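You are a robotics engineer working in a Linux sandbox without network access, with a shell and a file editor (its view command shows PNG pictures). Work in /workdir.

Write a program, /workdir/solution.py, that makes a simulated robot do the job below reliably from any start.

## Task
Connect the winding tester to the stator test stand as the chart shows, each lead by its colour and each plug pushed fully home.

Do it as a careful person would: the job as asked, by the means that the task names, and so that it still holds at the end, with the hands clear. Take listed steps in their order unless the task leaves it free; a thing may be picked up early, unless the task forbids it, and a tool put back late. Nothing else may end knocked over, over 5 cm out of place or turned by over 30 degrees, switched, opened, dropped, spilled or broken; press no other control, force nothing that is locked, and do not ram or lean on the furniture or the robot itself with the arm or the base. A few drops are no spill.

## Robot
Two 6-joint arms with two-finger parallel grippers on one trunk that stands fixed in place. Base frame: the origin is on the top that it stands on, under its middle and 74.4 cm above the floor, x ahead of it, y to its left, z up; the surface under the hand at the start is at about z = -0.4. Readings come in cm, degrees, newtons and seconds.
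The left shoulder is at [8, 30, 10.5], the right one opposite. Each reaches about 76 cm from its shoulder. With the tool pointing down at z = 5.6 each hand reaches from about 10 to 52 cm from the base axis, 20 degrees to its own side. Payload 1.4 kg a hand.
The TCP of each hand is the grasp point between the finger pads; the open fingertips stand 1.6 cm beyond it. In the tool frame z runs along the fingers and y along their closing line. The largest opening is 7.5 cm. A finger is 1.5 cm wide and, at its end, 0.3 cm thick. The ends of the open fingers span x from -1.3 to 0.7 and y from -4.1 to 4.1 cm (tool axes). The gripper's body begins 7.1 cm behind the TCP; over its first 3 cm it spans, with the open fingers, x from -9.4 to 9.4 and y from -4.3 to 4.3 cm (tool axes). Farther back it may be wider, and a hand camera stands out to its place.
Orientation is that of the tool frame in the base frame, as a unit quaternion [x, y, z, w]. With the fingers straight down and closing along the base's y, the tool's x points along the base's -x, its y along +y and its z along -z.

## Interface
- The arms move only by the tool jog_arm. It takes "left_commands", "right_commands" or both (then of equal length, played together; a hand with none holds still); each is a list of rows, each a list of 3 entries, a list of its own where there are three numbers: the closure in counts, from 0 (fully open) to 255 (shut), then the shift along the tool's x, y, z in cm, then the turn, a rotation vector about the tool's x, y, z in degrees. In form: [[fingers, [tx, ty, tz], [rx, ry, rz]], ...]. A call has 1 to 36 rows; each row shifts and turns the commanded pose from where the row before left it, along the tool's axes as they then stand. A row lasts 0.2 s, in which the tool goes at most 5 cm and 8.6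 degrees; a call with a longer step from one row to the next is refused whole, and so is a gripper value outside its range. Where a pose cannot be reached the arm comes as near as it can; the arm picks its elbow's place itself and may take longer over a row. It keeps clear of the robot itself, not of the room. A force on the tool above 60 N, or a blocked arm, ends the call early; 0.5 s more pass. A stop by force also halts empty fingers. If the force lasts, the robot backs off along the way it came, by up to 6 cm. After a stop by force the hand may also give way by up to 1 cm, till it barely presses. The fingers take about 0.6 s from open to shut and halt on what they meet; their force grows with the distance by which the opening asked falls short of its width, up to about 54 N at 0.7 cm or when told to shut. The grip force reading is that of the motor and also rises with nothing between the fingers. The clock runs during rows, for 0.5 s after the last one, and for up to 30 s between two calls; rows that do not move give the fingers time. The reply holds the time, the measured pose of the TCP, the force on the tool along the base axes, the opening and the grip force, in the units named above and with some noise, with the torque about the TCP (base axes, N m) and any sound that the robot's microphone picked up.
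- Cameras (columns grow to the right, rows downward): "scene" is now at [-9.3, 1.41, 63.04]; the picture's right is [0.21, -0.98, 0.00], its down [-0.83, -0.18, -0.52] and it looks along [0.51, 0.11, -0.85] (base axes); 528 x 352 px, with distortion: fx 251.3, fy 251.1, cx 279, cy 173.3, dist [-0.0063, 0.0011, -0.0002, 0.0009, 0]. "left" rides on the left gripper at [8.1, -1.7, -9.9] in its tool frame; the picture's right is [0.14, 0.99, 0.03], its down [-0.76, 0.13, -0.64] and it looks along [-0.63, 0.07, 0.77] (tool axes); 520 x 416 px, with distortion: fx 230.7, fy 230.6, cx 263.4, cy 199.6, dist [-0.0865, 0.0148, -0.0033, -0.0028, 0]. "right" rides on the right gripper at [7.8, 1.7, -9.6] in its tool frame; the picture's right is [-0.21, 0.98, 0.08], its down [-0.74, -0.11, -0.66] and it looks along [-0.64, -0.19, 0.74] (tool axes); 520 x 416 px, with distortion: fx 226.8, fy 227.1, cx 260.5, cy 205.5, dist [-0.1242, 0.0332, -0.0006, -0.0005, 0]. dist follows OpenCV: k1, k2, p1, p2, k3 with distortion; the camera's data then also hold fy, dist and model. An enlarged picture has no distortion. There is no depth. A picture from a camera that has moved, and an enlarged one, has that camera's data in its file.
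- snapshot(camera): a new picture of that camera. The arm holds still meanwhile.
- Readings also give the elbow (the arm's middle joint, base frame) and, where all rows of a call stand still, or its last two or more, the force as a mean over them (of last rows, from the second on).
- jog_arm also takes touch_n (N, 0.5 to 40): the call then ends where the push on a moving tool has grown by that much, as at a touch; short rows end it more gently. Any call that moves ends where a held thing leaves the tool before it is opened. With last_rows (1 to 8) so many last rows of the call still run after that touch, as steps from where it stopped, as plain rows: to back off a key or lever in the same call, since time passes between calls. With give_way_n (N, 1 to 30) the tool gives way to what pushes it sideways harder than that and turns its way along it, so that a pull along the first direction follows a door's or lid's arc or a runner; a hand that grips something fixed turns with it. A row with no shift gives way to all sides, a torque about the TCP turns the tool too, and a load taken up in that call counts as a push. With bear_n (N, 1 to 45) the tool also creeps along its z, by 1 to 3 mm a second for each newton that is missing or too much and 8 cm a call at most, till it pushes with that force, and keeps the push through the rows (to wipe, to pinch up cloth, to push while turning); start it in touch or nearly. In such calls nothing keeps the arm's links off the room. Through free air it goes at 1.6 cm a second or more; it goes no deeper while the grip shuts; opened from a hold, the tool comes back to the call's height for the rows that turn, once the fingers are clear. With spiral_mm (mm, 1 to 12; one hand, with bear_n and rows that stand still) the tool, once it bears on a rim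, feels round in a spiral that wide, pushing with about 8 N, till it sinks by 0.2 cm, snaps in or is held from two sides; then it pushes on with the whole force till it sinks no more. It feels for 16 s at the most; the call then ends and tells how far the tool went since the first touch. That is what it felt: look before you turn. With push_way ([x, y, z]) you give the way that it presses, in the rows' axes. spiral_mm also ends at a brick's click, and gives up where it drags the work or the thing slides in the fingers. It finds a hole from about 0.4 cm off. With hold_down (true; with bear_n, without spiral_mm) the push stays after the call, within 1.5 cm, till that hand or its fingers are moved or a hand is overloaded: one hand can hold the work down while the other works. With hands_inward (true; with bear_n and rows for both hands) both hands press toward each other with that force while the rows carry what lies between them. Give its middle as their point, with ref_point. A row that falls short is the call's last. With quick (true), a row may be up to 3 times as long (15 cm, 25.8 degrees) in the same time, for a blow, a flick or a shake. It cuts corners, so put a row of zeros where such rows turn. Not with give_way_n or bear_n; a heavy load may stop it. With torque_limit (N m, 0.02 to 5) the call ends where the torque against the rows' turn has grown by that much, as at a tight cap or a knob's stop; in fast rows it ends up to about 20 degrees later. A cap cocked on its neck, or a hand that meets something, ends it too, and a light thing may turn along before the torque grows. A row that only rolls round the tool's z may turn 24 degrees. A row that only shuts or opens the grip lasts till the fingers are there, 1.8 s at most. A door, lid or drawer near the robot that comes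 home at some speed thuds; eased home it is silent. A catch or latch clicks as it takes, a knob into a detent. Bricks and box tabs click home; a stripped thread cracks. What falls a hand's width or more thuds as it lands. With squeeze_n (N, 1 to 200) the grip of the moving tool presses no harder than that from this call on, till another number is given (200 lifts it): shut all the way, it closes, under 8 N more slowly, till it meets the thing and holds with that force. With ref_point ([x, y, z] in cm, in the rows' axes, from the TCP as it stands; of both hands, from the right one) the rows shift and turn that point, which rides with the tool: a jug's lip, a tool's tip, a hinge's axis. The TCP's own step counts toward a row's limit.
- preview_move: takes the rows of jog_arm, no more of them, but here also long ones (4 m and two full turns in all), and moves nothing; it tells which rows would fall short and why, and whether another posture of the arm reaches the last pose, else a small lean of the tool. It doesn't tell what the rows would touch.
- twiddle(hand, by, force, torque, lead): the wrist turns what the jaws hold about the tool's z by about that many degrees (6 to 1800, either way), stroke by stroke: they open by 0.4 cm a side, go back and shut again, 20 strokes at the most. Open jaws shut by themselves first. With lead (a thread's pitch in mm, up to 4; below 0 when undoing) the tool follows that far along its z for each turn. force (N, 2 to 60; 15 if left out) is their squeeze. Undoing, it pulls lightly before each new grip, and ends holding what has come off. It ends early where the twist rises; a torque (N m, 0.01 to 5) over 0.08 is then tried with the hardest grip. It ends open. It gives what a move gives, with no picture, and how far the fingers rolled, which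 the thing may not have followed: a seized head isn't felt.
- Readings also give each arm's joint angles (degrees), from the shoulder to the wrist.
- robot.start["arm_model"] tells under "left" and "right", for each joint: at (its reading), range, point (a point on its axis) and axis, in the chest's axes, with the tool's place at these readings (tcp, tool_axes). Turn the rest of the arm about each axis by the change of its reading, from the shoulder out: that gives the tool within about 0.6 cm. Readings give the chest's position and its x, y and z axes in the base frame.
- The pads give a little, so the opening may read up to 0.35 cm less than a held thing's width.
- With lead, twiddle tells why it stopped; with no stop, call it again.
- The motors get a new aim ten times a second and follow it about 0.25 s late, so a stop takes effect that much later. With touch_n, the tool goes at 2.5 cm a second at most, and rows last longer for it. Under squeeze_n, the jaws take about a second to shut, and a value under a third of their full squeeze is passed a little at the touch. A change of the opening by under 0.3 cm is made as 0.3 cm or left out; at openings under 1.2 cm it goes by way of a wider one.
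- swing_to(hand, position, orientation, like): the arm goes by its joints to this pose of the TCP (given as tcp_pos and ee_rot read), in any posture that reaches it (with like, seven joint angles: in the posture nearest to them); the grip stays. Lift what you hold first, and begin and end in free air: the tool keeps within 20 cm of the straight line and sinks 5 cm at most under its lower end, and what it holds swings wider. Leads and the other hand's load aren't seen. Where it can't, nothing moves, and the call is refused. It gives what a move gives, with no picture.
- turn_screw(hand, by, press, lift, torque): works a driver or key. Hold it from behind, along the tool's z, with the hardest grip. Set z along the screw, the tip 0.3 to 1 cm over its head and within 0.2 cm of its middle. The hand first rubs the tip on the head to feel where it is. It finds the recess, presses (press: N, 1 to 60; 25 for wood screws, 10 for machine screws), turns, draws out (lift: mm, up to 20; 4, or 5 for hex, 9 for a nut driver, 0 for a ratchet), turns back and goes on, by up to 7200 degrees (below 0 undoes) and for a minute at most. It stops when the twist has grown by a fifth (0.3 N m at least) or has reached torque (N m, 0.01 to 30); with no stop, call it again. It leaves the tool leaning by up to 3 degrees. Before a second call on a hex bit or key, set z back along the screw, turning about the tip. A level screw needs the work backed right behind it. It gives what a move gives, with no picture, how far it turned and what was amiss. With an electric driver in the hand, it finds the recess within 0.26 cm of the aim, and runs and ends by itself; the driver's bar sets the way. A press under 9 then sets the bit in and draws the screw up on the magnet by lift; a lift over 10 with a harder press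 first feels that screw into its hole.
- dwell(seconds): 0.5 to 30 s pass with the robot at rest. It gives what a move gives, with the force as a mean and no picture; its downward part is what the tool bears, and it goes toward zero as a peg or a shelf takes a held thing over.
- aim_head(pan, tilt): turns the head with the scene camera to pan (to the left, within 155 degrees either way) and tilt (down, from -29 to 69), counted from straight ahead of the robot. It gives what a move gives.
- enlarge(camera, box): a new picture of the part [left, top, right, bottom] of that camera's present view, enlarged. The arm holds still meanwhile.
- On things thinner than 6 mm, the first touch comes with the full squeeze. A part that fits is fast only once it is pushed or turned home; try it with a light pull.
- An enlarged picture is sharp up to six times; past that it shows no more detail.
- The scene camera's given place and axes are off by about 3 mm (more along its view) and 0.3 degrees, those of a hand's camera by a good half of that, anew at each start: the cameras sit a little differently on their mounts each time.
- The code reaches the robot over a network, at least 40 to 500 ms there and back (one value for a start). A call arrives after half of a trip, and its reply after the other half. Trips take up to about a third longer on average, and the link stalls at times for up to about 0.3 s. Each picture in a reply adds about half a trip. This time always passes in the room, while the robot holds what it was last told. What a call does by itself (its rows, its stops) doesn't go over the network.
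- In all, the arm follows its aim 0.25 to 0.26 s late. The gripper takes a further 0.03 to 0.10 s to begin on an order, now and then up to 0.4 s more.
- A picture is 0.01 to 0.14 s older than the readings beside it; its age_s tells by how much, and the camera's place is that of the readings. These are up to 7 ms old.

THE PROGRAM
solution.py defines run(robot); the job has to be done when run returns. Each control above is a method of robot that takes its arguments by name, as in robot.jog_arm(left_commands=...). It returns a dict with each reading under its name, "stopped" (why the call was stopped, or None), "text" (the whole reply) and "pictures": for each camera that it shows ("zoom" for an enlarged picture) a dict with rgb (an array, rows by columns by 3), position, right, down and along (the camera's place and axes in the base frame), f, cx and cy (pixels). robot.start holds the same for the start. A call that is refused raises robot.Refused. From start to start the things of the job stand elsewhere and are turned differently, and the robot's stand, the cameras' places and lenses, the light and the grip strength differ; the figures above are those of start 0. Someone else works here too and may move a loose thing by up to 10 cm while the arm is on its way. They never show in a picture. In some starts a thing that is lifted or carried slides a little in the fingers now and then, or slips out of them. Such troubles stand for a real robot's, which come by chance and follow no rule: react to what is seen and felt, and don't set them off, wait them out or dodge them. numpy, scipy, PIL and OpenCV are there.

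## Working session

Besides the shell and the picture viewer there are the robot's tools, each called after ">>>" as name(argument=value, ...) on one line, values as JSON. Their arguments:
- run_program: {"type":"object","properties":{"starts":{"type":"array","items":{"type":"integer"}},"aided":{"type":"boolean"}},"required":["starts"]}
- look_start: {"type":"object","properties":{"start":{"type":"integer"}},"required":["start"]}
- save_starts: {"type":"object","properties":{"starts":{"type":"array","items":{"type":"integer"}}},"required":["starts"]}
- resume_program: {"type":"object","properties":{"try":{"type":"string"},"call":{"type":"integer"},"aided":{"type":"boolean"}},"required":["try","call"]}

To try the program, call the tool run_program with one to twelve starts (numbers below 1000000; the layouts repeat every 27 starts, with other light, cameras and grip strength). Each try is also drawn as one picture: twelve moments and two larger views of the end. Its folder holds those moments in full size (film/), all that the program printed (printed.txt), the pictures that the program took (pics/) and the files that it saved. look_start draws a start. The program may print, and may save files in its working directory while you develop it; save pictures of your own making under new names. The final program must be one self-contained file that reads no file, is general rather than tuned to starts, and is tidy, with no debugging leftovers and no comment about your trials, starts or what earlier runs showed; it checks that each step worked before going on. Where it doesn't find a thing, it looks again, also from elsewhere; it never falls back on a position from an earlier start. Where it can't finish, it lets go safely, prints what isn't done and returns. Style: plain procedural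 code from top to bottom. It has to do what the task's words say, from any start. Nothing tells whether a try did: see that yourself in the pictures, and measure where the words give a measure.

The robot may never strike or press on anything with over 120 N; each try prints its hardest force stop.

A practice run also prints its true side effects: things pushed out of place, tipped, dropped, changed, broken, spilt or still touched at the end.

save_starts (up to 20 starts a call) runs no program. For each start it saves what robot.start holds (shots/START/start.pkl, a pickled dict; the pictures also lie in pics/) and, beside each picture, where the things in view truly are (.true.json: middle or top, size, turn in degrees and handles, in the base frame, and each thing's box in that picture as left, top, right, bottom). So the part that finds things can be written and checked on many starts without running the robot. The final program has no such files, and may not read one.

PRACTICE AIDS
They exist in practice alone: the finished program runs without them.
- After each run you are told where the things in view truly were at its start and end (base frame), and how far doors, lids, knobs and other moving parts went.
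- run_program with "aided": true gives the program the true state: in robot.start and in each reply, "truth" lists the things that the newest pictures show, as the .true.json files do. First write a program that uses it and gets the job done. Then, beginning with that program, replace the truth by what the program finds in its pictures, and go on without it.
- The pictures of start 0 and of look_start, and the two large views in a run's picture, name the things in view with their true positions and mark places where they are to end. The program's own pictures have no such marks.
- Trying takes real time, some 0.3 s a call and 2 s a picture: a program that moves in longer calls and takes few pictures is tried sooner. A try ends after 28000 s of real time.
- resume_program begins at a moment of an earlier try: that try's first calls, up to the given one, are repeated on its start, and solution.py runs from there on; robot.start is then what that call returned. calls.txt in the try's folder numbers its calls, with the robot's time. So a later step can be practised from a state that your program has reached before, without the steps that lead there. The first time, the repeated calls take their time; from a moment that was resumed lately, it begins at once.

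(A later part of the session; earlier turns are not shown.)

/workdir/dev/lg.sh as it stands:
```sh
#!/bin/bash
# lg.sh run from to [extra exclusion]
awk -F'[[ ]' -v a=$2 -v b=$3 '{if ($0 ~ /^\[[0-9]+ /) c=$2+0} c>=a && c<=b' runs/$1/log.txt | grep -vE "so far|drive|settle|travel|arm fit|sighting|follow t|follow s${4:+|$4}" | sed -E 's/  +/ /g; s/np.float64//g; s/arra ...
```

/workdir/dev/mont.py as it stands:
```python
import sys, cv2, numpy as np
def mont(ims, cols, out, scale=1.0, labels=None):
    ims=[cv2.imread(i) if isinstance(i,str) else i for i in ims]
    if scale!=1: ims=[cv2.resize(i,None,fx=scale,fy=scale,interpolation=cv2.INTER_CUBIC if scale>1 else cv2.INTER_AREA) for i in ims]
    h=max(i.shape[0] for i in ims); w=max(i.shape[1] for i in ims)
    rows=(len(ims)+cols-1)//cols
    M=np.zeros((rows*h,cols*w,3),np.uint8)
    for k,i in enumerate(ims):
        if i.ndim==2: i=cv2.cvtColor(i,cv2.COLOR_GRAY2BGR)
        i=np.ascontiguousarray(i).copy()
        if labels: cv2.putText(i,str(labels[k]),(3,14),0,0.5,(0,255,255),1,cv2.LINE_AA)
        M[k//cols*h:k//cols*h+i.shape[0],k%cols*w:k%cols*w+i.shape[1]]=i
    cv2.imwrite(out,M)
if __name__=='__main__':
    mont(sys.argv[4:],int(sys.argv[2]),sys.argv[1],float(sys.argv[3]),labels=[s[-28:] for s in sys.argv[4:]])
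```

```bash
cd /workdir && python3 dev/sum.py 025
```

```text
## 1 [10/10 s:0.0,0.0,-0 t:1.2,3.0,-7] | 55 FREE green left <71:braced True> | 105 FREE green right <121:braced True> | 198 blu>s rrdi s10 | 253 blu>t rrfw <264:slip -3.90> <291:not held> SETB | 307 blu>t rrfw <318:slip -2.10> <346:not held> SETB | 364 blu>t rrfw <375:slip -2.30> <399:not held> SETB | 415 TUG blue left 31. 12. 1. <425:tugged 0.18> | 440 red>t lldi <475:slid 6 0.40> hold@6 s6 | 503 red>s rrfw s10 | 575 gre>t rrdi hold@6 s10 | 645 gre>s lldi TF1.80@656 SETB | 673 gre>s llfw <706:not held> SETB | 724 gre>s lldi <735:slip 3.60> s10 | 783 bla>s rrfw <834:NO PANEL {'cal>  FALSE last@None(None) SETB(l2f1) | 847 AGAIN black stand <863:NO PANEL {'cal> | 878 bla>t rrdi hold@6 s16 | 965 yel>s rrfw s8 | 1036 yel>t llfl <1056:laid> | 1071 yel>t lldi hold@6 s8 | 1136 blu>t rrfw <1147:slip 2.60> <1154:SNAG [ 3 -2 0 -2 -7 -0.]> SETB | 1171 blu>t rrfw <1182:slip -3.30> hold@6 s12 f3 END 1276 1831s
## 2 [3/10 t:0.0,0.0,-0 s:2.5,-0.9,15] | 55 FREE green left <69:braced True> | 145 blu>s rrfw <196:slid 6 0.40> hold@6 <211:slid 12 0.60>  FALSE last@12(1.15) SETB(l3f1) | 227 AGAIN blue stand <243:slid 6 0.50> hold@6 <256:slid 10 0.30>  FALSE last@10(1.06) SETB | 272 AGAIN blue stand <287:slid 6 0.40> hold@6 <300:slid 10 0.30>  FALSE last@10(1.05) SETB | 316 TUG blue left 42. 12. 1. <324:tugged 0.21> | 339 bla>t lldi s24 | 411 bla>s rrfl <435:laid> | 450 bla>s rrfw TF0.00@473 SETB | 486 bla>s rrdi <523:slid 6 0.60> hold@6 <534:slid 8 0.40>  FALSE last@8(1.14) SETB(l4f1) | 550 AGAIN black stand hold@6 s20 | 610 red>t lldi <653:slipped 16>  FALSE last@16(1.33) SETB(l1f1) | 666 AGAIN red tester s22 | 714 red>s lldi SETB(l25f10) | 870 red>s lldi <887:not held> SETB | 901 TUG red right 34. -11. 1. <911:tugged 0.23> | 926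 yel>s rrfw <960:not held> SETB END 975 1722s
## 3 [9/10 t:0.0,-0.0,0 s:-0.2,0.7,-2] | 55 FREE blue right <71:braced True> | 105 FREE blue left <121:braced True> <126:SNAG [-2 -3 2 20 5 -0.]> | 149 FREE blue left <165:braced True> | 240 gre>t rrdi s16 | 308 gre>s rrfw <315:slip -2.30> <340:not held> SETB | 361 gre>s rrfw TF1.75@371 SETB | 390 gre>s rrfw <420:not held> SETB | 434 TUG green right 30. -18. 1. <444:tugged 0.22> | 459 blu>t rrdi s8 | 516 blu>s rrdi s8 | 574 red>s rrdi s8 | 628 red>t llfw s8 | 697 yel>t llfl <715:laid> | 735 yel>t llfw s6 | 799 yel>s rrfw s10 | 867 bla>t rrdi s8 | 936 bla>s rrfw s8 | 1009 gre>s rrfw <1019:slip 3.00> <1025:SNAG [-1 -2 1 9 -0 -2.]> SETB | 1047 gre>s rrfw <1057:slip 2.00> <1063:SNAG [-1 -1 1 8 2 -2.]> SETB | 1085 gre>s lrfw TFunseen@1087 SETB | 1096 TUG green left 30. 53. 1. <1101:tugged 0.00> | 1119 gre>s lrfw TFunseen@1121 SETB | 1137 gre>s lrfw TFunseen@1139 SETB | 1155 gre>s lrfw TFunseen@1157 SETB | 1166 TUG green left 29. 53. 1. <1171:tugged 0.00> END 1182 1484s
## 4 [10/10 s:0.0,-0.0,0 t:0.1,0.2,1] | 55 FREE green left <71:braced True> | 148 blu>t rrfw SETB | 182 blu>t rrfw <217:not held> SETB | 236 blu>t rrdi s20 | 299 blu>s rrfw <331:not held> SETB | 345 TUG blue right 31. -25. 1. <355:tugged 0.20> | 370 gre>t rrdi <426:slid 20 0.40> hold@20 s16 | 454 gre>s rrfw TF0.00@465 SETB | 479 gre>s rrfw s20 | 555 red>s rrdi s12 | 617 red>t llfw hold@18 s22 | 716 yel>s rrdi s20 | 785 yel>t llfl <804:laid> | 819 yel>t llfw s18 | 897 bla>s rrdi s20 | 964 bla>t rrdi hold@18 s22 <1043:seek blue> | 1056 blu>s rrfl TF1.97@1067 SETB <1080:seek blue> <1089:seek blue> <1098:seek blue> <1107:seek blue> <1116:no way blue 0> | 1116 TUG blue right 32. -17. 1. <1124:tugged 0.22> SETB | 1138 blu>s rrfw <1149:slip -5.70> <1155:SNAG [-1 -0 1 6 3 1.]>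 SETB | 1171 TUG blue left 26. -11. 1. <1181:tugged 0.20> | 1194 blu>s rrfw <1203:slip 4.00> <1210:SNAG [ 1 -1 1 6 -2 0.]> SETB | 1227 blu>s rrfw <1236:slip 3.20> s18 END 1307 2119s
## 5 [9/10 t:0.0,0.0,0 s:-0.0,0.0,-0] | 62 blu>t llfw s6 | 128 blu>s rrfl <151:laid> | 166 blu>s rrfw s6 | 245 gre>t lldi s16 | 310 gre>s llfw s6 | 385 bla>t lldi s6 | 431 bla>s rrfw s6 | 500 red>s lldi s10 | 559 red>t llfw SETB(l25f10) | 700 red>t lldi <733:beside 4> SETB(l4f1) | 759 red>t llfw TF1.82@770 SETB | 782 TUG red left 37. 30. 1. <792:tugged 0.24> | 807 yel>t llfw s6 | 877 yel>s rrfl <898:laid> | 913 yel>s rrfw <945:not held> SETB | 962 yel>s rrfw TF0.00@973 SETB | 987 yel>s rrfw s10 | 1065 red>t llfw TF0.12@1076 SETB <1091:seek red> <1105:seek red> <1119:seek red> <1131:seek red> <1144:no way red 0> | 1144 TUG red left 35. 25. 1. <1154:tugged 0.24> SETB | 1167 red>t llfw <1177:slip -5.70> <1183:SNAG [-0 -2 0 7 -1 -1.]> SETB | 1199 TUG red left 29. 22. 1. <1209:tugged 0.19> | 1223 red>t llfw TF1.78@1234 SETB END 1246 1487s
## 7 [10/10 t:0.0,0.0,-0 s:0.1,-0.0,0] | 64 blu>t llfw TF0.13@88 SETB | 104 gre>t llfw <141:not held> SETB | 159 gre>t llfw <192:not held> SETB | 210 gre>t llfw s16 | 299 gre>s llfw SETB | 330 TUG green right 31. -20. 1. <339:tugged 0.20> | 354 blu>t lldi s20 | 420 blu>s rrfw <462:not held> SETB | 478 blu>s rrfw s26 | 562 red>t lldi s24 | 636 red>s llfw s16 | 713 yel>s lldi s18 | 782 yel>t lldi s20 | 855 bla>t lldi s14 | 915 bla>s rrfw s18 | 993 gre>s llfw SETB | 1026 gre>s llfw TF0.00@1053 SETB | 1067 gre>s llfw <1106:not held> SETB | 1121 TUG green left 27. -7. 1. <1131:tugged 0.22> | 1144 gre>s lldi s18 END 1205 1583s
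```

```bash
cd /workdir && for s in 1 2 3 4 5 7; do echo "## $s"; grep -B3 "not held" runs/025_start$s/log.txt | grep -E "held|pitch|travel|SNAG" | grep -v "not held"| cut -c1-150; done; cat dev/fits.py; cat dev/f.sh
```

```text
## 1
[291 394s] held blue [ 0.24 -0.05 -0.13] 0.55 [-1.33  0.05  0.44]
[291 394s] pitch 1.40 10.02 9.32
[346 467s] held blue [ 0.38  0.01 -0.32] 0.60 [-1.31 -0.01  0.47]
[346 467s] pitch 1.20 7.16 7.66
[399 537s] held blue [ 0.37 -0.01 -0.26] 0.64 [-0.89  0.02  0.13]
[399 537s] pitch -2.30 5.91 6.19
[706 989s] held green [ 0.08  0.35 -0.1 ] 0.59 [-1.71 -0.35  0.27]
[706 989s] pitch 1.40 11.84 14.12
## 2
[887 1589s] held red [-0.63 -0.1   0.07] 0.63 [0.89 0.1  0.07]
[887 1589s] pitch -3.10 4.96 10.00
[960 1708s] held yellow [ 0.27  0.01 -0.09] 0.56 [-1.65 -0.    0.25]
[960 1708s] pitch 1.10 9.29 21.91
## 3
[340 468s] held green [ 0.17 -0.19 -0.1 ] 0.70 [-1.28  0.19  0.15]
[340 468s] pitch 2.10 14.47 13.51
[420 552s] held green [ 0.25 -0.12 -0.11] 0.59 [-1.09  0.12  0.29]
[420 552s] pitch 5.20 2.23 7.13
## 4
[217 337s] held blue [ 0.57 -0.08 -0.17] 0.67 [-1.44  0.08 -0.23]
[217 337s] pitch -0.80 17.06 16.31
[331 524s] held blue [ 0.48 -0.14 -0.04] 0.76 [-2.19  0.14 -0.03]
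[331 524s] pitch 1.80 11.06 12.94
## 5
[945 1177s] held yellow [ 0.4   0.13 -0.16] 0.60 [-1.03 -0.13  0.22]
[945 1177s] pitch 0.90 15.05 18.91
## 7
[141 163s] held green [ 0.07 -0.02 -0.04] 0.63 [-1.66  0.02  0.13]
[141 163s] pitch 1.90 2.18 2.20
[192 220s] held green [ 0.68  0.06 -0.05] 0.62 [-1.62 -0.06 -0.11]
[192 220s] pitch 2.90 11.45 19.76
[462 582s] held blue [ 0.52  0.12 -0.11] 0.74 [-0.87 -0.13 -0.11]
[462 582s] pitch -4.00 27.21 17.94
[1106 1449s] held green [ 0.34 -0.05 -0.03] 0.51 [-1.44  0.05  0.06]
[1106 1449s] pitch 2.40 6.97 11.27
exec(open('/workdir/dev/pre.py').read())
# fits.py cols size run:lo-hi ... [expr]
cols,size=int(sys.argv[1]),int(sys.argv[2]); ims=[];labs=[]
def refit(k):
    if not os.environ.get('REFIT'): return k
    p,q=fit_plug({'scale':k['scale']},k['view'],k['colour'],k['guess'],k['doubt'],k['search'])
    if unit(p[0]-k['view']['pose'][0])@p[1][:,0]>.945: fit_pitch({'scale':k['scale']},k['view'],p,4)
    return dict(KEPT[-1],call=k['call'],q=f"{q:.2f} {chain(invert(k['guess']),p)[0]}")
ex=[a for a in sys.argv[3:] if "k[" in a]
for a in sys.argv[3:]:
    if a in ex: continue
    r,rng=a.split(':')
    for d in sorted(glob.glob('runs/'+r)):
        KK=load_run(d)
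        for part in rng.split(','):
            lo,hi=map(int,(part.split('-')*2)[:2] if '-' not in part else part.split('-'))
            for k in KK:
                if k['kind']=='fit' and lo<=k['call']<=hi and all(eval(e) for e in ex):
                    with_image(d,k['view']); k=refit(k); ims.append(draw_fit(k,size,2.2,.7)); labs.append(f"{d.split('start')[1]}:{k['call']} {k.get('q','')}")
mont(ims,cols,'view/m1.png',1,labs)
#!/bin/bash
awk -F'[[ ]' -v a=$2 -v b=$3 '{if ($0 ~ /^\[[0-9]+ /) c=$2+0} c>=a && c<=b' runs/$1/log.txt | grep -vE "settle|hold |hands|seat|follow [ts]${4:+|$4}" | sed -E 's/  +/ /g; s/np.float64//g; s/ [0-9]+s\]/]/; s/\. / /g' | cut -c1-170
```

```bash
cd /workdir && dev/f.sh 025_start7 104 141; python3 dev/fits.py 6 260 '025_start7:104-141' '025_start4:299-331' '025_start3:308-340' "k['search']!=2.0"
```

```text
[104] == PLUG green tester left left fwd
[104] travel left 1.45 0 17.88 [36.66 22.95 6.9 ]
[105] drive l 14 q [ 6 10 108 64 88 100.] lead [ 0.5 0.37 1.03 -0.57 0.37 0.95] tcp [36.54, 22.2, 6.49] F [-0.4, 1.0, 1.4] w 3.62
[106] sight green 2.00 0 0 off [-0.26 -0.09 -0.06] [ 0.15 -1.42 -0.66] 0.88
[107] drive l 5 q [ 6 12 113 56 89 100.] lead [ 0.58 0.6 0.86 -0.52 0.44 0.62] tcp [36.6, 22.15, 3.33] F [-0.1, 1.3, 1.4] w 3.62
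[108] drive l 5 q [ 6 12 113 56 89 100.] lead [ 0.11 -0.8 0.01 0.03 0.09 -0.01] tcp [36.64, 22.18, 3.37] F [1.0, 0.0, -1.2] w 3.62
[109] drive l 5 q [ 6 12 113 56 89 100.] lead [ 0.35 -0.69 -0.04 0.05 0.01 0.01] tcp [36.63, 21.95, 3.56] F [4.1, 1.4, 0.6] w 3.62
[110] sight green 0.80 0 0 off [-0.02 -0.06 0.05] [-0.15 -1.95 0.02] 0.89
[111] drive l 8 q [ 6 14 116 51 89 100.] lead [-0.12 0.97 1 -0.71 0.26 -0.03] tcp [36.72, 22.04, 1.24] F [0.6, 0.0, 2.6] w 2.63
[112] drive l 5 q [ 6 14 116 51 89 100.] lead [-0.02 0.22 1.1 -0.05 0.09 0.01] tcp [36.68, 22.03, 1.23] F [0.4, -1.1, 2.2] w 2.63
[113] sight green 0.50 0 0 off [ 0.03 -0.01 0.05] [ 0.2 -1.72 -0.04] 0.89
[113] rel [-0.05 -0.07 -0.01] [0.4, -1.1, 2.2]
[114] drive l 4 q [ 6 14 116 51 89 100.] lead [-0.03 0.23 1.02 -0.03 0.09 0 ] tcp [36.64, 22.03, 1.2] F [0.7, 0.5, 2.4] w 1.21
[115] drive l 3 q [ 6 12 112 57 89 100.] lead [-0.04 -1.12 -0.66 1.39 -0.01 -0.01] tcp [36.99, 22.0, 3.73] F [0.3, 0.5, -2.3] w 1.20
[116] drive l 2 q [ 6 10 107 63 89 100.] lead [-0.09 -0.78 -0.72 1.21 0.02 -0.01] tcp [36.94, 21.97, 6.63] F [-1.3, -0.3, -3.3] w 1.20
[116] spot [34 20 0.14] 60.00 1.11 1.00
[116] travel left 1.40 0 23.81 [33.94 19.9 6.94]
[117] drive l 2 q [ 7 11 107 64 89 96.] lead [ 0.64 0.51 -0.51 0.11 -0.04 -1.33] tcp [36.32, 21.48, 6.57] F [-5.0, 2.1, -1.3] w 1.20
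[118] drive l 2 q [ 9 11 107 64 89 84.] lead [ 0.61 0.49 -0.58 0.47 -0.09 -1.16] tcp [35.12, 20.33, 6.59] F [-4.9, 1.2, -1.0] w 1.20
[119] drive l 2 q [ 12 11 107 64 89 73.] lead [ 0.4 0.33 -0.74 0.6 -0.1 -1.66] tcp [33.79, 19.35, 6.51] F [-4.5, 2.3, -2.1] w 1.20
[120] drive l 4 q [ 12 12 110 60 89 72.] lead [ 0.04 0.55 0.97 -0.83 0 0.11] tcp [33.73, 19.38, 4.61] F [0.4, 0.1, 1.7] w 1.20
[121] drive l 4 q [ 12 15 115 53 89 72.] lead [ 0.12 0.44 1.51 -1.63 -0.01 -0.66] tcp [33.65, 19.41, 1.29] F [0.4, 1.0, 2.5] w 1.20
[122] drive l 4 q [ 12 15 115 52 89 72.] lead [ 0.11 0.42 1.31 -0.81 -0 -0.36] tcp [33.84, 19.37, 1.18] F [-0.2, 0.2, 1.7] w 1.70
[123] drive l 12 q [ 28 11 119 51 116 88.] lead [ 0.24 -0.38 1.03 0.24 0.59 0.42] tcp [33.13, 19.04, 0.95] F [2.3, -0.9, -0.7] w 1.70
[124] sight green 0.80 0 0 off [ 1.97 0.58 -0.21] [-0.24 -1.71 9.03] 0.71
[124] sight green 0.80 30 0 off [ 1.98 0.58 -0.22] [-0.08 -1.59 9.08] 0.71
[124] sight green 0.80 -30 0 off [ 1.97 0.58 -0.21] [-0.19 -1.73 9.04] 0.71
[124] sight green 0.80 0 15 off [ 1.97 0.58 -0.22] [-0.23 -1.74 9.05] 0.71
[124] sight green 0.80 0 -15 off [ 1.96 0.58 -0.21] [-0.03 -1.5 9.05] 0.71
[125] drive l 14 q [ 33 17 115 58 128 105.] lead [ 0.24 0.68 -0.21 0.31 0.87 0.27] tcp [33.89, 20.53, 0.71] F [-3.3, 1.8, 0.5] w 1.70
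[126] drive l 5 q [ 32 17 116 58 128 105.] lead [ 0.21 -0.87 1.39 -0.75 0.92 -0.01] tcp [34.0, 20.62, 0.69] F [3.3, -4.3, 2.2] w 1.70
[127] drive l 5 q [ 32 17 116 58 128 105.] lead [ 0.02 0.17 1.42 -0.12 0.92 0 ] tcp [33.98, 20.67, 0.68] F [1.6, -2.7, 3.1] w 1.70
[128] sight green 0.50 0 0 off [ 1.55 -0.1 -0.1 ] [-2.21 -0.83 2.54] 0.69
[128] sight green 0.50 30 0 off [ 1.52 -0.1 -0.09] [-1.56 -1.05 2.59] 0.71
[128] sight green 0.50 -30 0 off [ 1.54 -0.11 -0.11] [-2.31 -0.62 1.91] 0.69
[128] sight green 0.50 0 15 off [ 1.55 -0.1 -0.1 ] [-2.17 -0.84 2.51] 0.69
[128] sight green 0.50 0 -15 off [ 1.54 -0.1 -0.1 ] [-2.07 -0.83 2.49] 0.69
[128] rel [-1.58 0.03 0.09] [1.6, -2.7, 3.1]
[129] drive l 4 q [ 32 17 116 58 129 105.] lead [-0.02 0.2 1.33 -0.24 0.69 0 ] tcp [33.93, 20.75, 0.7] F [2.3, -2.8, 3.9] w 1.26
[130] drive l 3 q [ 32 14 112 63 129 105.] lead [-0.18 -0.61 -0.98 1.48 0.03 0.11] tcp [34.1, 20.55, 3.32] F [0.0, 0.4, -2.4] w 1.26
[131] drive l 2 q [ 32 13 108 69 129 105.] lead [-0.08 -1.26 -0.51 1.56 0.02 0.11] tcp [34.34, 20.46, 5.93] F [0.4, -0.3, -2.4] w 1.26
[131] travel left -0.03 3 11.94 [36.9 12.5 6.68]
[132] drive l 2 q [ 32 13 105 73 129 105.] lead [-0.13 -1.34 -0.48 0.48 -0.01 -0.01] tcp [34.42, 20.36, 7.2] F [1.1, 0.5, -3.2] w 1.26
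[133] drive l 2 q [ 32 11 103 73 127 98.] lead [ 0.18 -0.94 0.38 -0.69 -0.87 -1.64] tcp [34.57, 19.74, 8.81] F [3.3, -2.5, 0.0] w 1.26
[134] drive l 2 q [ 33 8 107 63 123 82.] lead [ 0.37 -1.47 1.12 -0.88 -0.93 -1.16] tcp [34.77, 17.96, 8.05] F [4.3, -3.7, 1.1] w 1.26
[135] drive l 2 q [ 33 5 111 55 119 68.] lead [ 0.53 -1.2 0.71 -1.23 -0.98 -2.02] tcp [34.74, 16.63, 7.54] F [5.0, -3.0, 0.7] w 1.26
[136] drive l 2 q [ 33 3 114 46 114 54.] lead [ 0.48 -1.31 1 -1.13 -0.78 -1.41] tcp [35.17, 15.13, 7.46] F [5.0, -2.4, 1.4] w 1.26
[137] drive l 2 q [ 34 0 117 38 111 40.] lead [ 0.29 -1.19 1.1 -1.57 -1.32 -2.12] tcp [35.62, 13.97, 7.69] F [5.2, -2.6, 1.1] w 1.26
[138] drive l 2 q [ 34 -2 120 30 107 27.] lead [ 0.43 -1.17 1.28 -1.81 -1.17 -2.07] tcp [36.28, 12.91, 8.14] F [5.1, -3.0, 0.8] w 1.26
[139] drive l 2 q [ 34 -3 124 23 105 19.] lead [ 0.38 0.05 1.27 -1.78 -0.45 -0.84] tcp [36.67, 12.38, 7.39] F [2.1, -0.2, 2.9] w 1.26
[140] drive l 1 q [ 34 -2 127 20 105 19.] lead [ 0.12 0.75 0.9 -1.55 -0.32 -0.48] tcp [36.53, 12.45, 5.91] F [1.2, -0.1, 1.3] w 1.26
[141] held green [ 0.07 -0.02 -0.04] 0.63 [-1.66 0.02 0.13]
[141] pitch 1.90 2.18 2.20
[141] !! not held
```

View /workdir/view/m1.png

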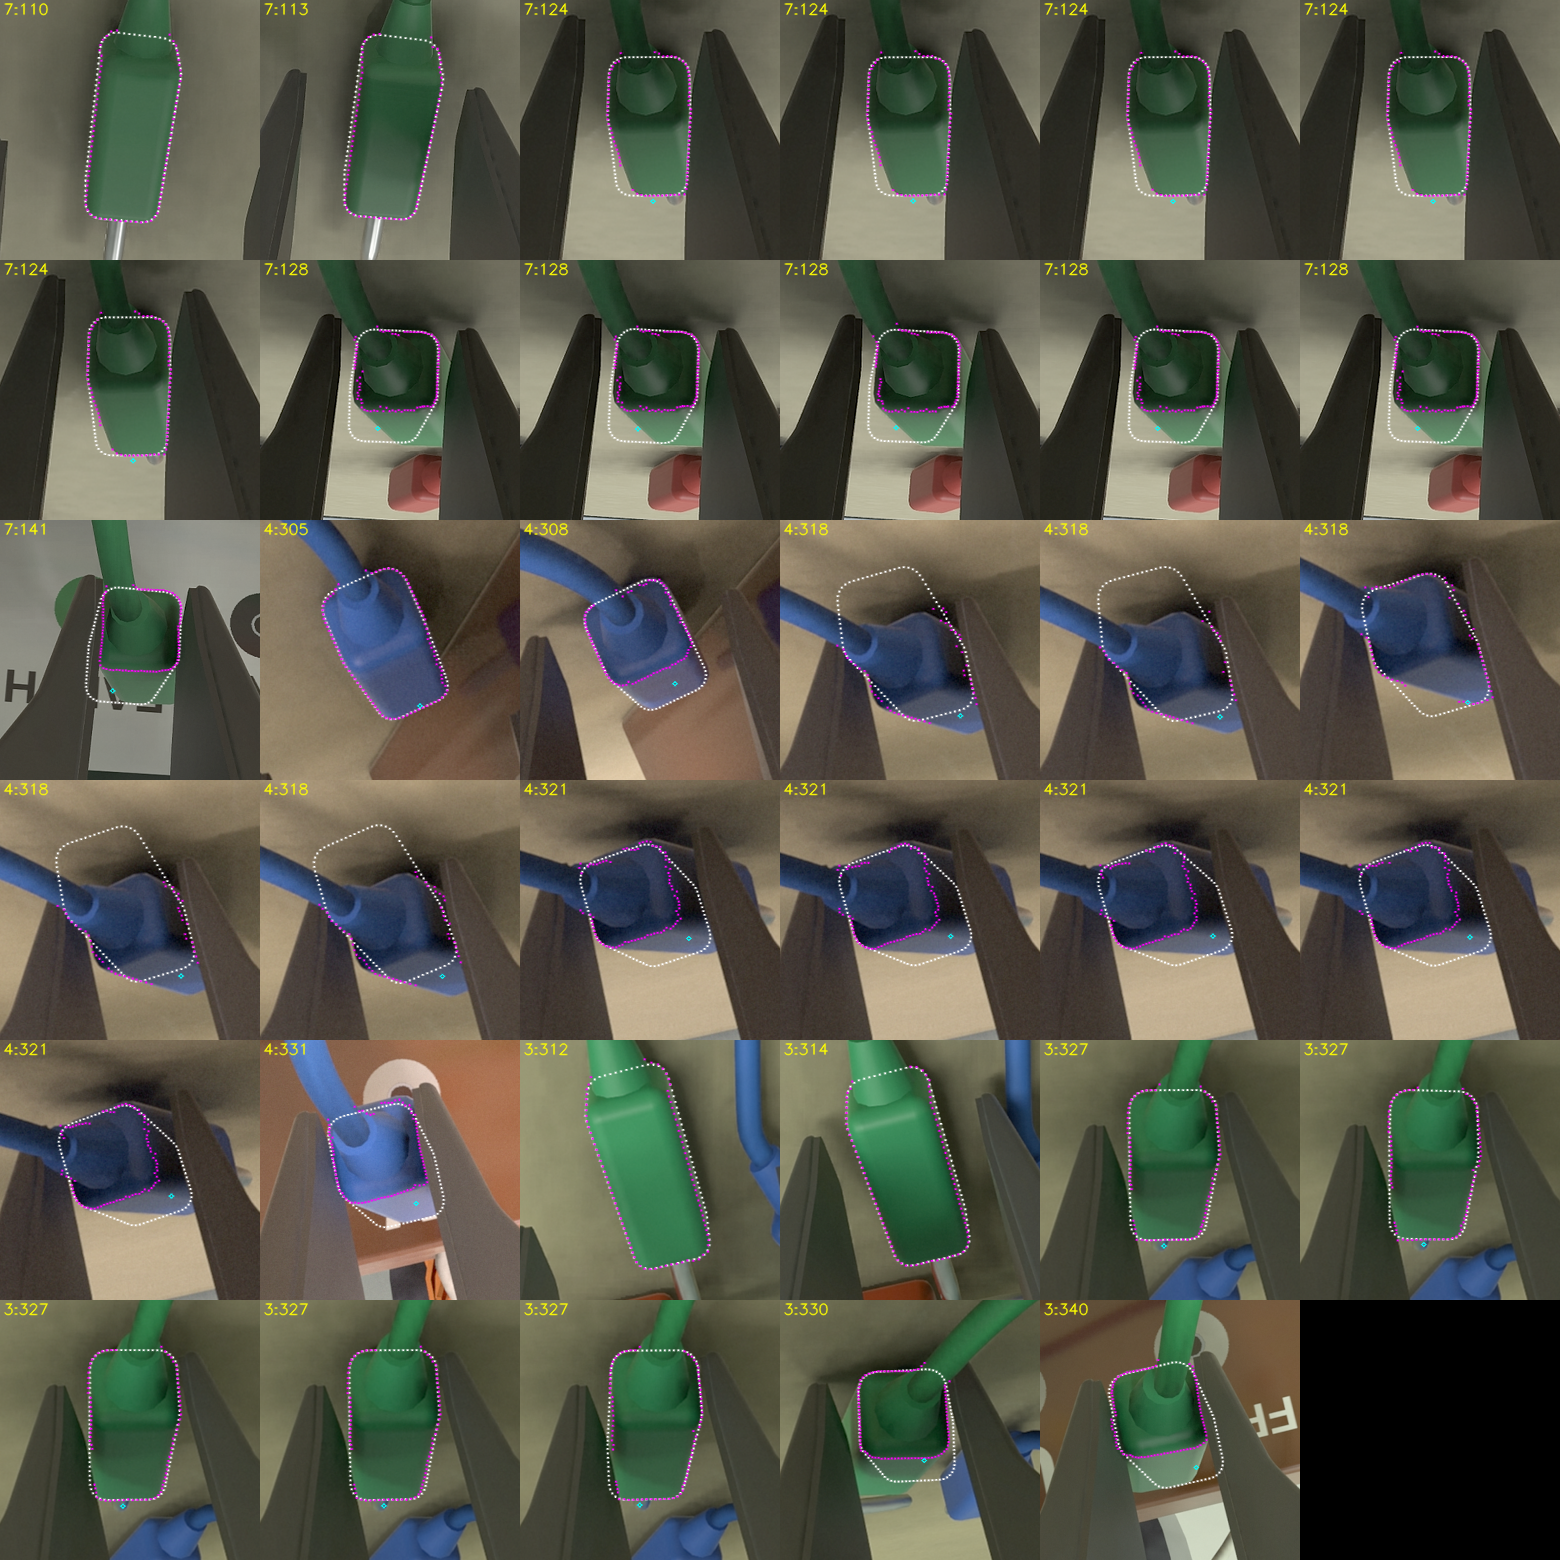

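```bash
cd /workdir && dev/f.sh 025_start3 1019 1027 "sight"; dev/f.sh 025_start4 1149 1157 sight; dev/f.sh 025_start5 1177 1185 sight; ls runs/025_start3/map_10* runs/025_start4/map_11[0-9]* runs/025_start5/map_11* runs/025_start1/map_11* | sed 's/.*start//' | tr '\n' ' '; cat dev/maps.py
```

```text
[1019] drive r 4 q [ 31 2 125 49 104 76.] lead [-0.16 0.17 0.31 0.28 -0.17 0 ] tcp [28.83, -16.38, 2.38] F [-2.1, -1.8, -0.8] w 1.46
[1019] !! slip 3.00
[1020] drive r 3 q [ 27 2 124 48 104 73.] lead [-0.8 0.64 -0.57 -0.86 -0.73 -1.05] tcp [30.19, -17.88, 2.45] F [-5.6, -0.9, 0.6] w 1.44
[1021] drive r 1 q [ 24 3 124 48 104 70.] lead [-0.63 0.7 -0.72 -1.09 -0.44 -0.84] tcp [30.66, -18.74, 2.51] F [-6.0, -0.9, -2.0] w 1.44
[1022] drive r 3 q [ 24 1 120 54 104 70.] lead [-0.24 -0.82 -0.3 1.16 -0.11 0.25] tcp [30.92, -18.59, 5.15] F [-0.3, 0.6, -2.2] w 1.44
[1023] drive r 2 q [ 24 -0 115 60 104 70.] lead [-0.23 -1.23 -0.56 2.24 -0.04 0.28] tcp [31.19, -18.44, 7.62] F [0.5, 0.2, -4.6] w 1.44
[1023] spot [ 22 -24 0.53] -45.00 0.85 1.00
[1023] travel right 1.62 0 23.10 [ 21.73 -23.73 7.34]
[1024] drive r 2 q [ 24 -4 118 59 104 70.] lead [-0.68 -1.29 1.43 2.23 -0.3 -1.25] tcp [30.29, -19.03, 7.97] F [4.7, 3.9, -0.9] w 1.43
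[1025] drive r 2 q [ 24 -14 125 54 104 69.] lead [-0.53 -1.61 1.42 8.63 -0.36 -2.36] tcp [28.99, -19.91, 8.52] F [9.4, 5.2, -3.9] w 1.43
[1025] !! SNAG [-1 -2 1 9 -0 -2.]
[1026] drive r 5 q [ 24 -2 115 62 104 70.] lead [ 0.16 0.22 -0.63 -0.18 0.01 0.49] tcp [30.33, -19.02, 8.19] F [-2.2, -2.2, -1.9] w 1.43
[1027] drive r 2 q [ 24 -2 115 62 104 70.] lead [-0.27 0.2 0.21 -0.47 -0.16 -0.11] tcp [30.24, -19.05, 8.18] F [-2.1, -0.6, -0.4] w 1.43
[1149] drive r 4 q [ 33 5 129 13 123 46.] lead [ 0.24 0.29 0.48 0.32 0.15 -0.09] tcp [39.51, -15.68, 2.65] F [2.2, 2.5, -0.5] w 1.30
[1149] !! slip -5.70
[1150] drive r 3 q [ 38 3 132 16 125 50.] lead [ 0.58 -0.57 0.55 1.21 0.66 1.37] tcp [37.05, -14.56, 2.83] F [5.0, 2.4, 0.3] w 1.30
[1151] drive r 2 q [ 43 0 133 20 127 56.] lead [ 0.64 -0.61 0.73 0.96 0.71 1.47] tcp [34.41, -13.32, 2.93] F [3.8, 2.9, -1.4] w 1.30
[1152] drive r 3 q [ 43 -3 129 26 127 56.] lead [ 0.12 -0.5 -1.39 1.29 -0.33 -0.3 ] tcp [34.45, -13.41, 5.63] F [0.6, -0.6, -4.3] w 1.30
[1153] drive r 2 q [ 43 -5 125 33 126 56.] lead [ 0.25 -0.6 -1.44 1.14 0.15 -0.28] tcp [34.32, -13.45, 8.22] F [-0.4, 0.0, -2.4] w 1.30
[1153] spot [ 30 -28 0.09] -60.00 1.17 1.00
[1153] travel right 0.97 0 22.80 [ 28.82 -25.96 6.67]
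[1154] drive r 2 q [ 41 -6 126 36 126 61.] lead [-0.14 -0.76 0.85 1.97 1.77 1.35] tcp [33.87, -14.95, 8.01] F [4.0, 4.5, -0.7] w 1.30
[1155] drive r 2 q [ 38 -9 127 41 127 75.] lead [-0.97 -0.49 1.37 5.92 3.4 1.17] tcp [33.06, -16.86, 8.16] F [5.4, 7.4, -0.6] w 1.30
[1155] !! SNAG [-1 -0 1 6 3 1.]
[1156] drive r 5 q [ 43 -7 124 36 127 57.] lead [ 0.21 0.98 -0.69 -1.6 -0.52 -0.88] tcp [33.97, -13.96, 9.16] F [-3.0, -4.0, -0.6] w 1.30
[1157] drive r 2 q [ 44 -8 125 38 127 58.] lead [ 0.35 -0.61 0.77 0.42 1.19 1.01] tcp [32.87, -13.9, 9.15] F [3.1, 2.6, 0.9] w 1.30
[1177] drive l 4 q [ 16 4 129 21 102 29.] lead [-0.56 -0.6 -1.1 0.5 -0.13 -0.11] tcp [38.11, 22.46, 1.18] F [-4.8, 0.8, 0.2] w 1.30
[1177] !! slip -5.70
[1178] drive l 3 q [ 18 -2 133 22 106 32.] lead [ 0.61 -1.11 0.86 2.02 -1.59 0.58] tcp [35.96, 22.37, 1.77] F [7.1, 1.7, 0.9] w 1.30
[1179] drive l 2 q [ 22 -7 138 22 107 35.] lead [ 0.51 -1.32 0.98 3.81 -1.77 0.56] tcp [33.93, 21.36, 2.1] F [7.0, 0.8, 0.0] w 1.30
[1180] drive l 3 q [ 22 -8 136 24 108 36.] lead [ 0.01 -1.22 -1.48 2.41 -0.5 -0.14] tcp [34.31, 21.38, 3.64] F [0.2, -0.3, -4.1] w 1.30
[1181] drive l 3 q [ 22 -11 129 34 108 35.] lead [ 0.24 -1.55 -1.8 3.45 -1.31 -0.08] tcp [34.6, 21.67, 7.59] F [3.8, 0.5, -7.1] w 1.30
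[1181] spot [32 24 0.07] 15.00 0.55 1.00
[1181] travel left 1.46 0 42.22 [30.78 23.67 6.91]
[1182] drive l 2 q [ 20 -13 131 34 107 35.] lead [-0.01 -1.58 0.45 4.02 -1.14 -0.45] tcp [33.94, 22.57, 7.29] F [8.7, -3.0, -1.2] w 1.30
[1183] drive l 1 q [ 19 -15 133 33 105 35.] lead [-0.08 -1.62 0.44 7.22 -1.13 -0.6 ] tcp [33.47, 22.92, 7.16] F [10.2, -2.7, -3.8] w 1.30
[1183] !! SNAG [-0 -2 0 7 -1 -1.]
[1184] drive l 4 q [ 21 -13 129 34 107 35.] lead [ 1.01 -0.2 -1.81 3.28 0.01 -0.09] tcp [34.59, 21.69, 8.16] F [-1.6, 2.9, -4.9] w 1.30
[1185] drive l 2 q [ 21 -13 129 34 107 35.] lead [ 0.24 -0.48 -0.32 0.91 -0.27 0.01] tcp [34.78, 21.84, 8.21] F [1.2, -0.1, -0.2] w 1.30
1/map_1134.jpg 1/map_1169.jpg 3/map_1002.jpg 3/map_1040.jpg 3/map_1078.jpg 3/map_1096.jpg 4/map_1106.jpg 4/map_1115.jpg 4/map_1135.jpg 4/map_1171.jpg 4/map_1192.jpg 5/map_1113.jpg 5/map_1127.jpg 5/map_1139.jpg 5/map_1165.jpg 5/map_1199.jpg import sys,glob,cv2,numpy as np
sys.path.insert(0,'/workdir/dev')
from mont import mont
# maps.py cols scale run:call[,call|lo-hi] ...
ims=[];labs=[]
for a in sys.argv[3:]:
    r,cs=a.split(':')
    for d in sorted(glob.glob('/workdir/runs/'+r)):
        F=sorted(glob.glob(d+'/map_*.jpg')); N=np.array([int(f[-8:-4]) for f in F])
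        for c in cs.split(','):
            I=[int(np.abs(N-int(c)).argmin())] if '-' not in c else np.nonzero((N>=int(c.split('-')[0]))&(N<=int(c.split('-')[1])))[0]
            for i in I: ims.append(cv2.imread(F[i])); labs.append(f"{d.split('start')[1]}:{N[i]}")
mont(ims,int(sys.argv[1]),'/workdir/view/m3.png',float(sys.argv[2]),labs)
```

```bash
cd /workdir && python3 dev/maps.py 3 0.5 025_start3:300,1002,1078 025_start4:300,1135,1192 025_start5:550,1165,1245 025_start2:50,710,975
```

```text
(no output)
```

View /workdir/view/m3.png

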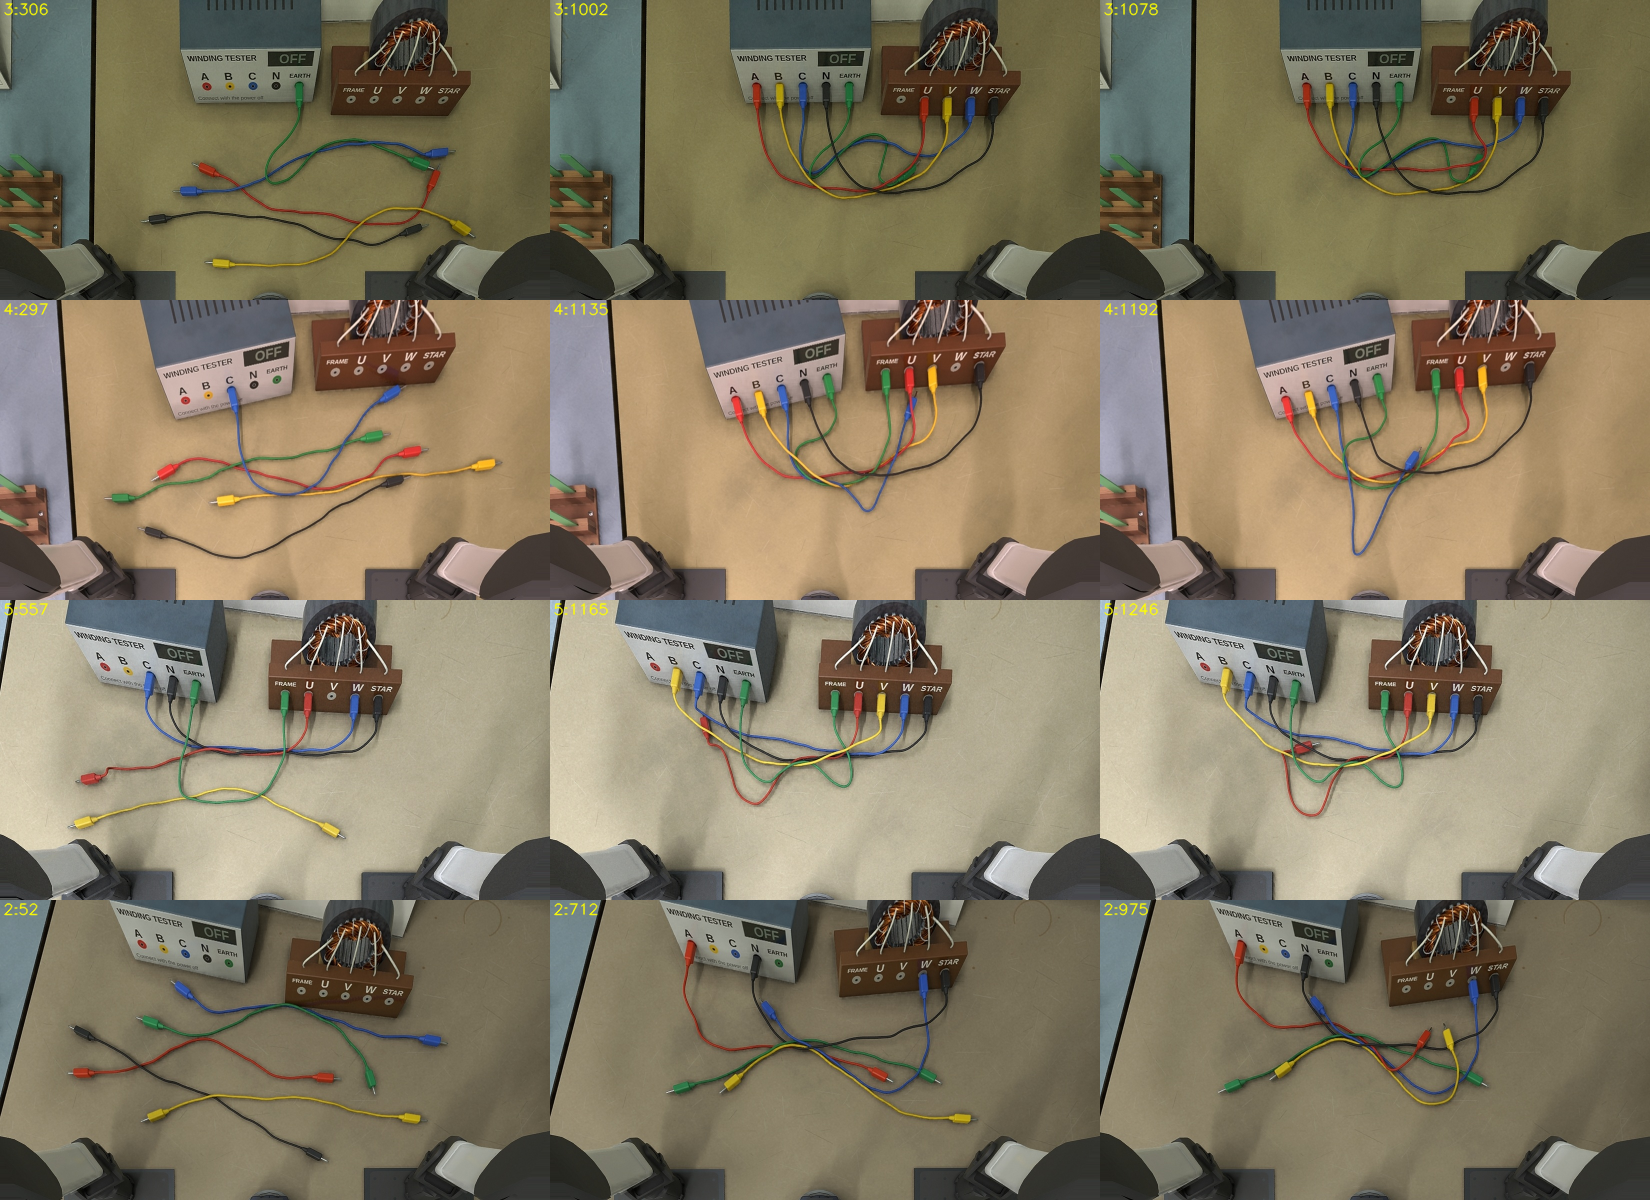

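```bash
cd /workdir; dev/lg.sh 025_start5 575 640 | grep -vE "sight red .* (30|-30|15|-15) " | cut -c1-130; echo; dev/lg.sh 025_start2 714 780 | grep -vE "sight red .* (30|-30|15|-15) "| cut -c1-130
```

```text
[577 719s] sight red 0.80 0 0 off [-0.99 0.1 0.3 ] [-2.08 -1.14 3.81] 0.31
[581 725s] sight red 0.50 0 0 off [0.53 0.14 0.65] [1.77 1.72 2.15] 0.75
[581 725s] rel [-0.49 -0.1 -0.88] [-0.8, 0.4, -0.6]
[594 738s] held red [ 0.17 0.36 -0.04] 0.58 [-0.65 -0.36 -0.85]
[594 738s] pitch -0.30 2.93 10.46
[598 742s] line [-0.53 -0. -0.78]
[600 745s] line [ 0.2 -0.07 0.26]
[602 748s] line [-0.01 -0.16 -0.1 ]
[604 751s] line [-0.12 -0.12 -0.09]
[606 754s] FED red tester wanted [-0.85 0. 0.1 ] tip [ 0.06 -0.05 -0.46] next 2.50 0.00
[608 757s] line [-0.11 -0.05 -0.1 ]
[610 760s] FED red tester wanted [-0.85 0. 0.1 ] tip [ 0.08 0.04 -0.12] next 2.50 0.00
[612 764s] FED red tester wanted [-0.85 0. 0.1 ] tip [ 0.03 -0.16 -0.97] next 4.00 4.00
[614 767s] line [0.23 0.06 0.37]
[616 770s] line [-0.28 -0.04 -0.25]
[618 773s] line [-0.06 0.09 -0.12]
[620 776s] line [-0. 0.02 -0.07]
[622 779s] FED red tester wanted [-0.85 0. 0.1 ] tip [ 0.08 0.07 -0.31] next 2.50 0.00
[624 782s] line [ 0.09 -0.05 0.07]
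[626 785s] FED red tester wanted [-0.85 0. 0.2 ] tip [ 0.08 0.07 -0.23] next 2.50 0.00
[628 788s] line [ 0. -0.16 0.16]
[630 791s] line [0.02 0.09 0.13]
[632 794s] line [0.02 0.05 0.03]
[634 797s] FED red tester wanted [-0.85 0. 0. ] tip [ 0.08 -0.02 -0.34] next 2.50 0.00
[636 801s] FED red tester wanted [-0.85 0. 0. ] tip [ 0.04 -0.18 -1.38] next 4.00 4.00
[638 804s] line [0.04 0.01 0.07]
[640 807s] FED red tester wanted [-0.85 0. 0.1 ] tip [ 0.07 0.06 -0.31] next 2.50 0.00

[714 1269s] == PLUG red stand left left direct
[716 1284s] sight red 2.00 0 0 off [ 0.42 -0. 0.18] [-0.18 -2.47 -0.76] 0.91
[720 1290s] sight red 0.80 0 0 off [-0.02 -0.15 0.08] [ 0.91 -1.83 0.33] 0.92
[723 1295s] sight red 0.50 0 0 off [ 0.02 -0.07 -0.07] [-0.41 -0.86 -0.67] 0.85
[723 1295s] rel [0.09 0.11 0.27] [3.0, -2.6, 1.6]
[737 1313s] held red [-0.45 -0.07 0.14] 0.71 [0.53 0.07 0.13]
[737 1313s] pitch 0.50 12.35 17.18
[741 1319s] line [-0.48 -0.21 -0.19]
[743 1323s] line [ 0.23 0.16 -0.11]
[745 1326s] line [0.21 0.11 0.24]
[747 1330s] line [ 0.11 0.11 -0.08]
[749 1332s] FED red stand wanted [-0.85 0. 0.1 ] tip [-0.25 -0.06 0.08] next 2.50 0.00
[751 1337s] FED red stand wanted [-0.85 0. 0.1 ] tip [-0.16 -0.07 0.05] next 4.00 4.00
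[753 1342s] FED red stand wanted [-0.85 0. 0.1 ] tip [-0.14 -0.07 0.05] next 0 0
[755 1346s] line [ 0.7 -0.08 -0.04]
[757 1348s] FED red stand wanted [-0.85 0. 0.1 ] tip [-0.15 -0.07 0.07] next 2.50 0.00
[759 1353s] FED red stand wanted [-0.85 0. 0.1 ] tip [-0.13 -0.07 0.05] next 4.00 4.00
[761 1358s] FED red stand wanted [-0.85 0. 0.1 ] tip [-0.11 -0.07 0.04] next 0 0
[763 1362s] line [ 0.72 -0.08 -0.06]
[765 1364s] FED red stand wanted [-0.85 0. 0.1 ] tip [-0.15 -0.06 0.08] next 2.50 0.00
[767 1369s] FED red stand wanted [-0.85 0. 0.1 ] tip [-0.13 -0.06 0.04] next 4.00 4.00
[769 1374s] FED red stand wanted [-0.85 0. 0.1 ] tip [-0.12 -0.06 0.04] next 0 0
[771 1377s] line [-1.17 0.45 -0.68]
[773 1381s] line [-0.14 -0.13 0.99]
[775 1384s] line [ 0.05 -0.14 0.05]
[777 1388s] line [-0.06 0.08 -0.48]
[779 1391s] FED red stand wanted [-0.85 0. 0.2 ] tip [-0.3 -0.05 0.08] next 2.50 0.00
```

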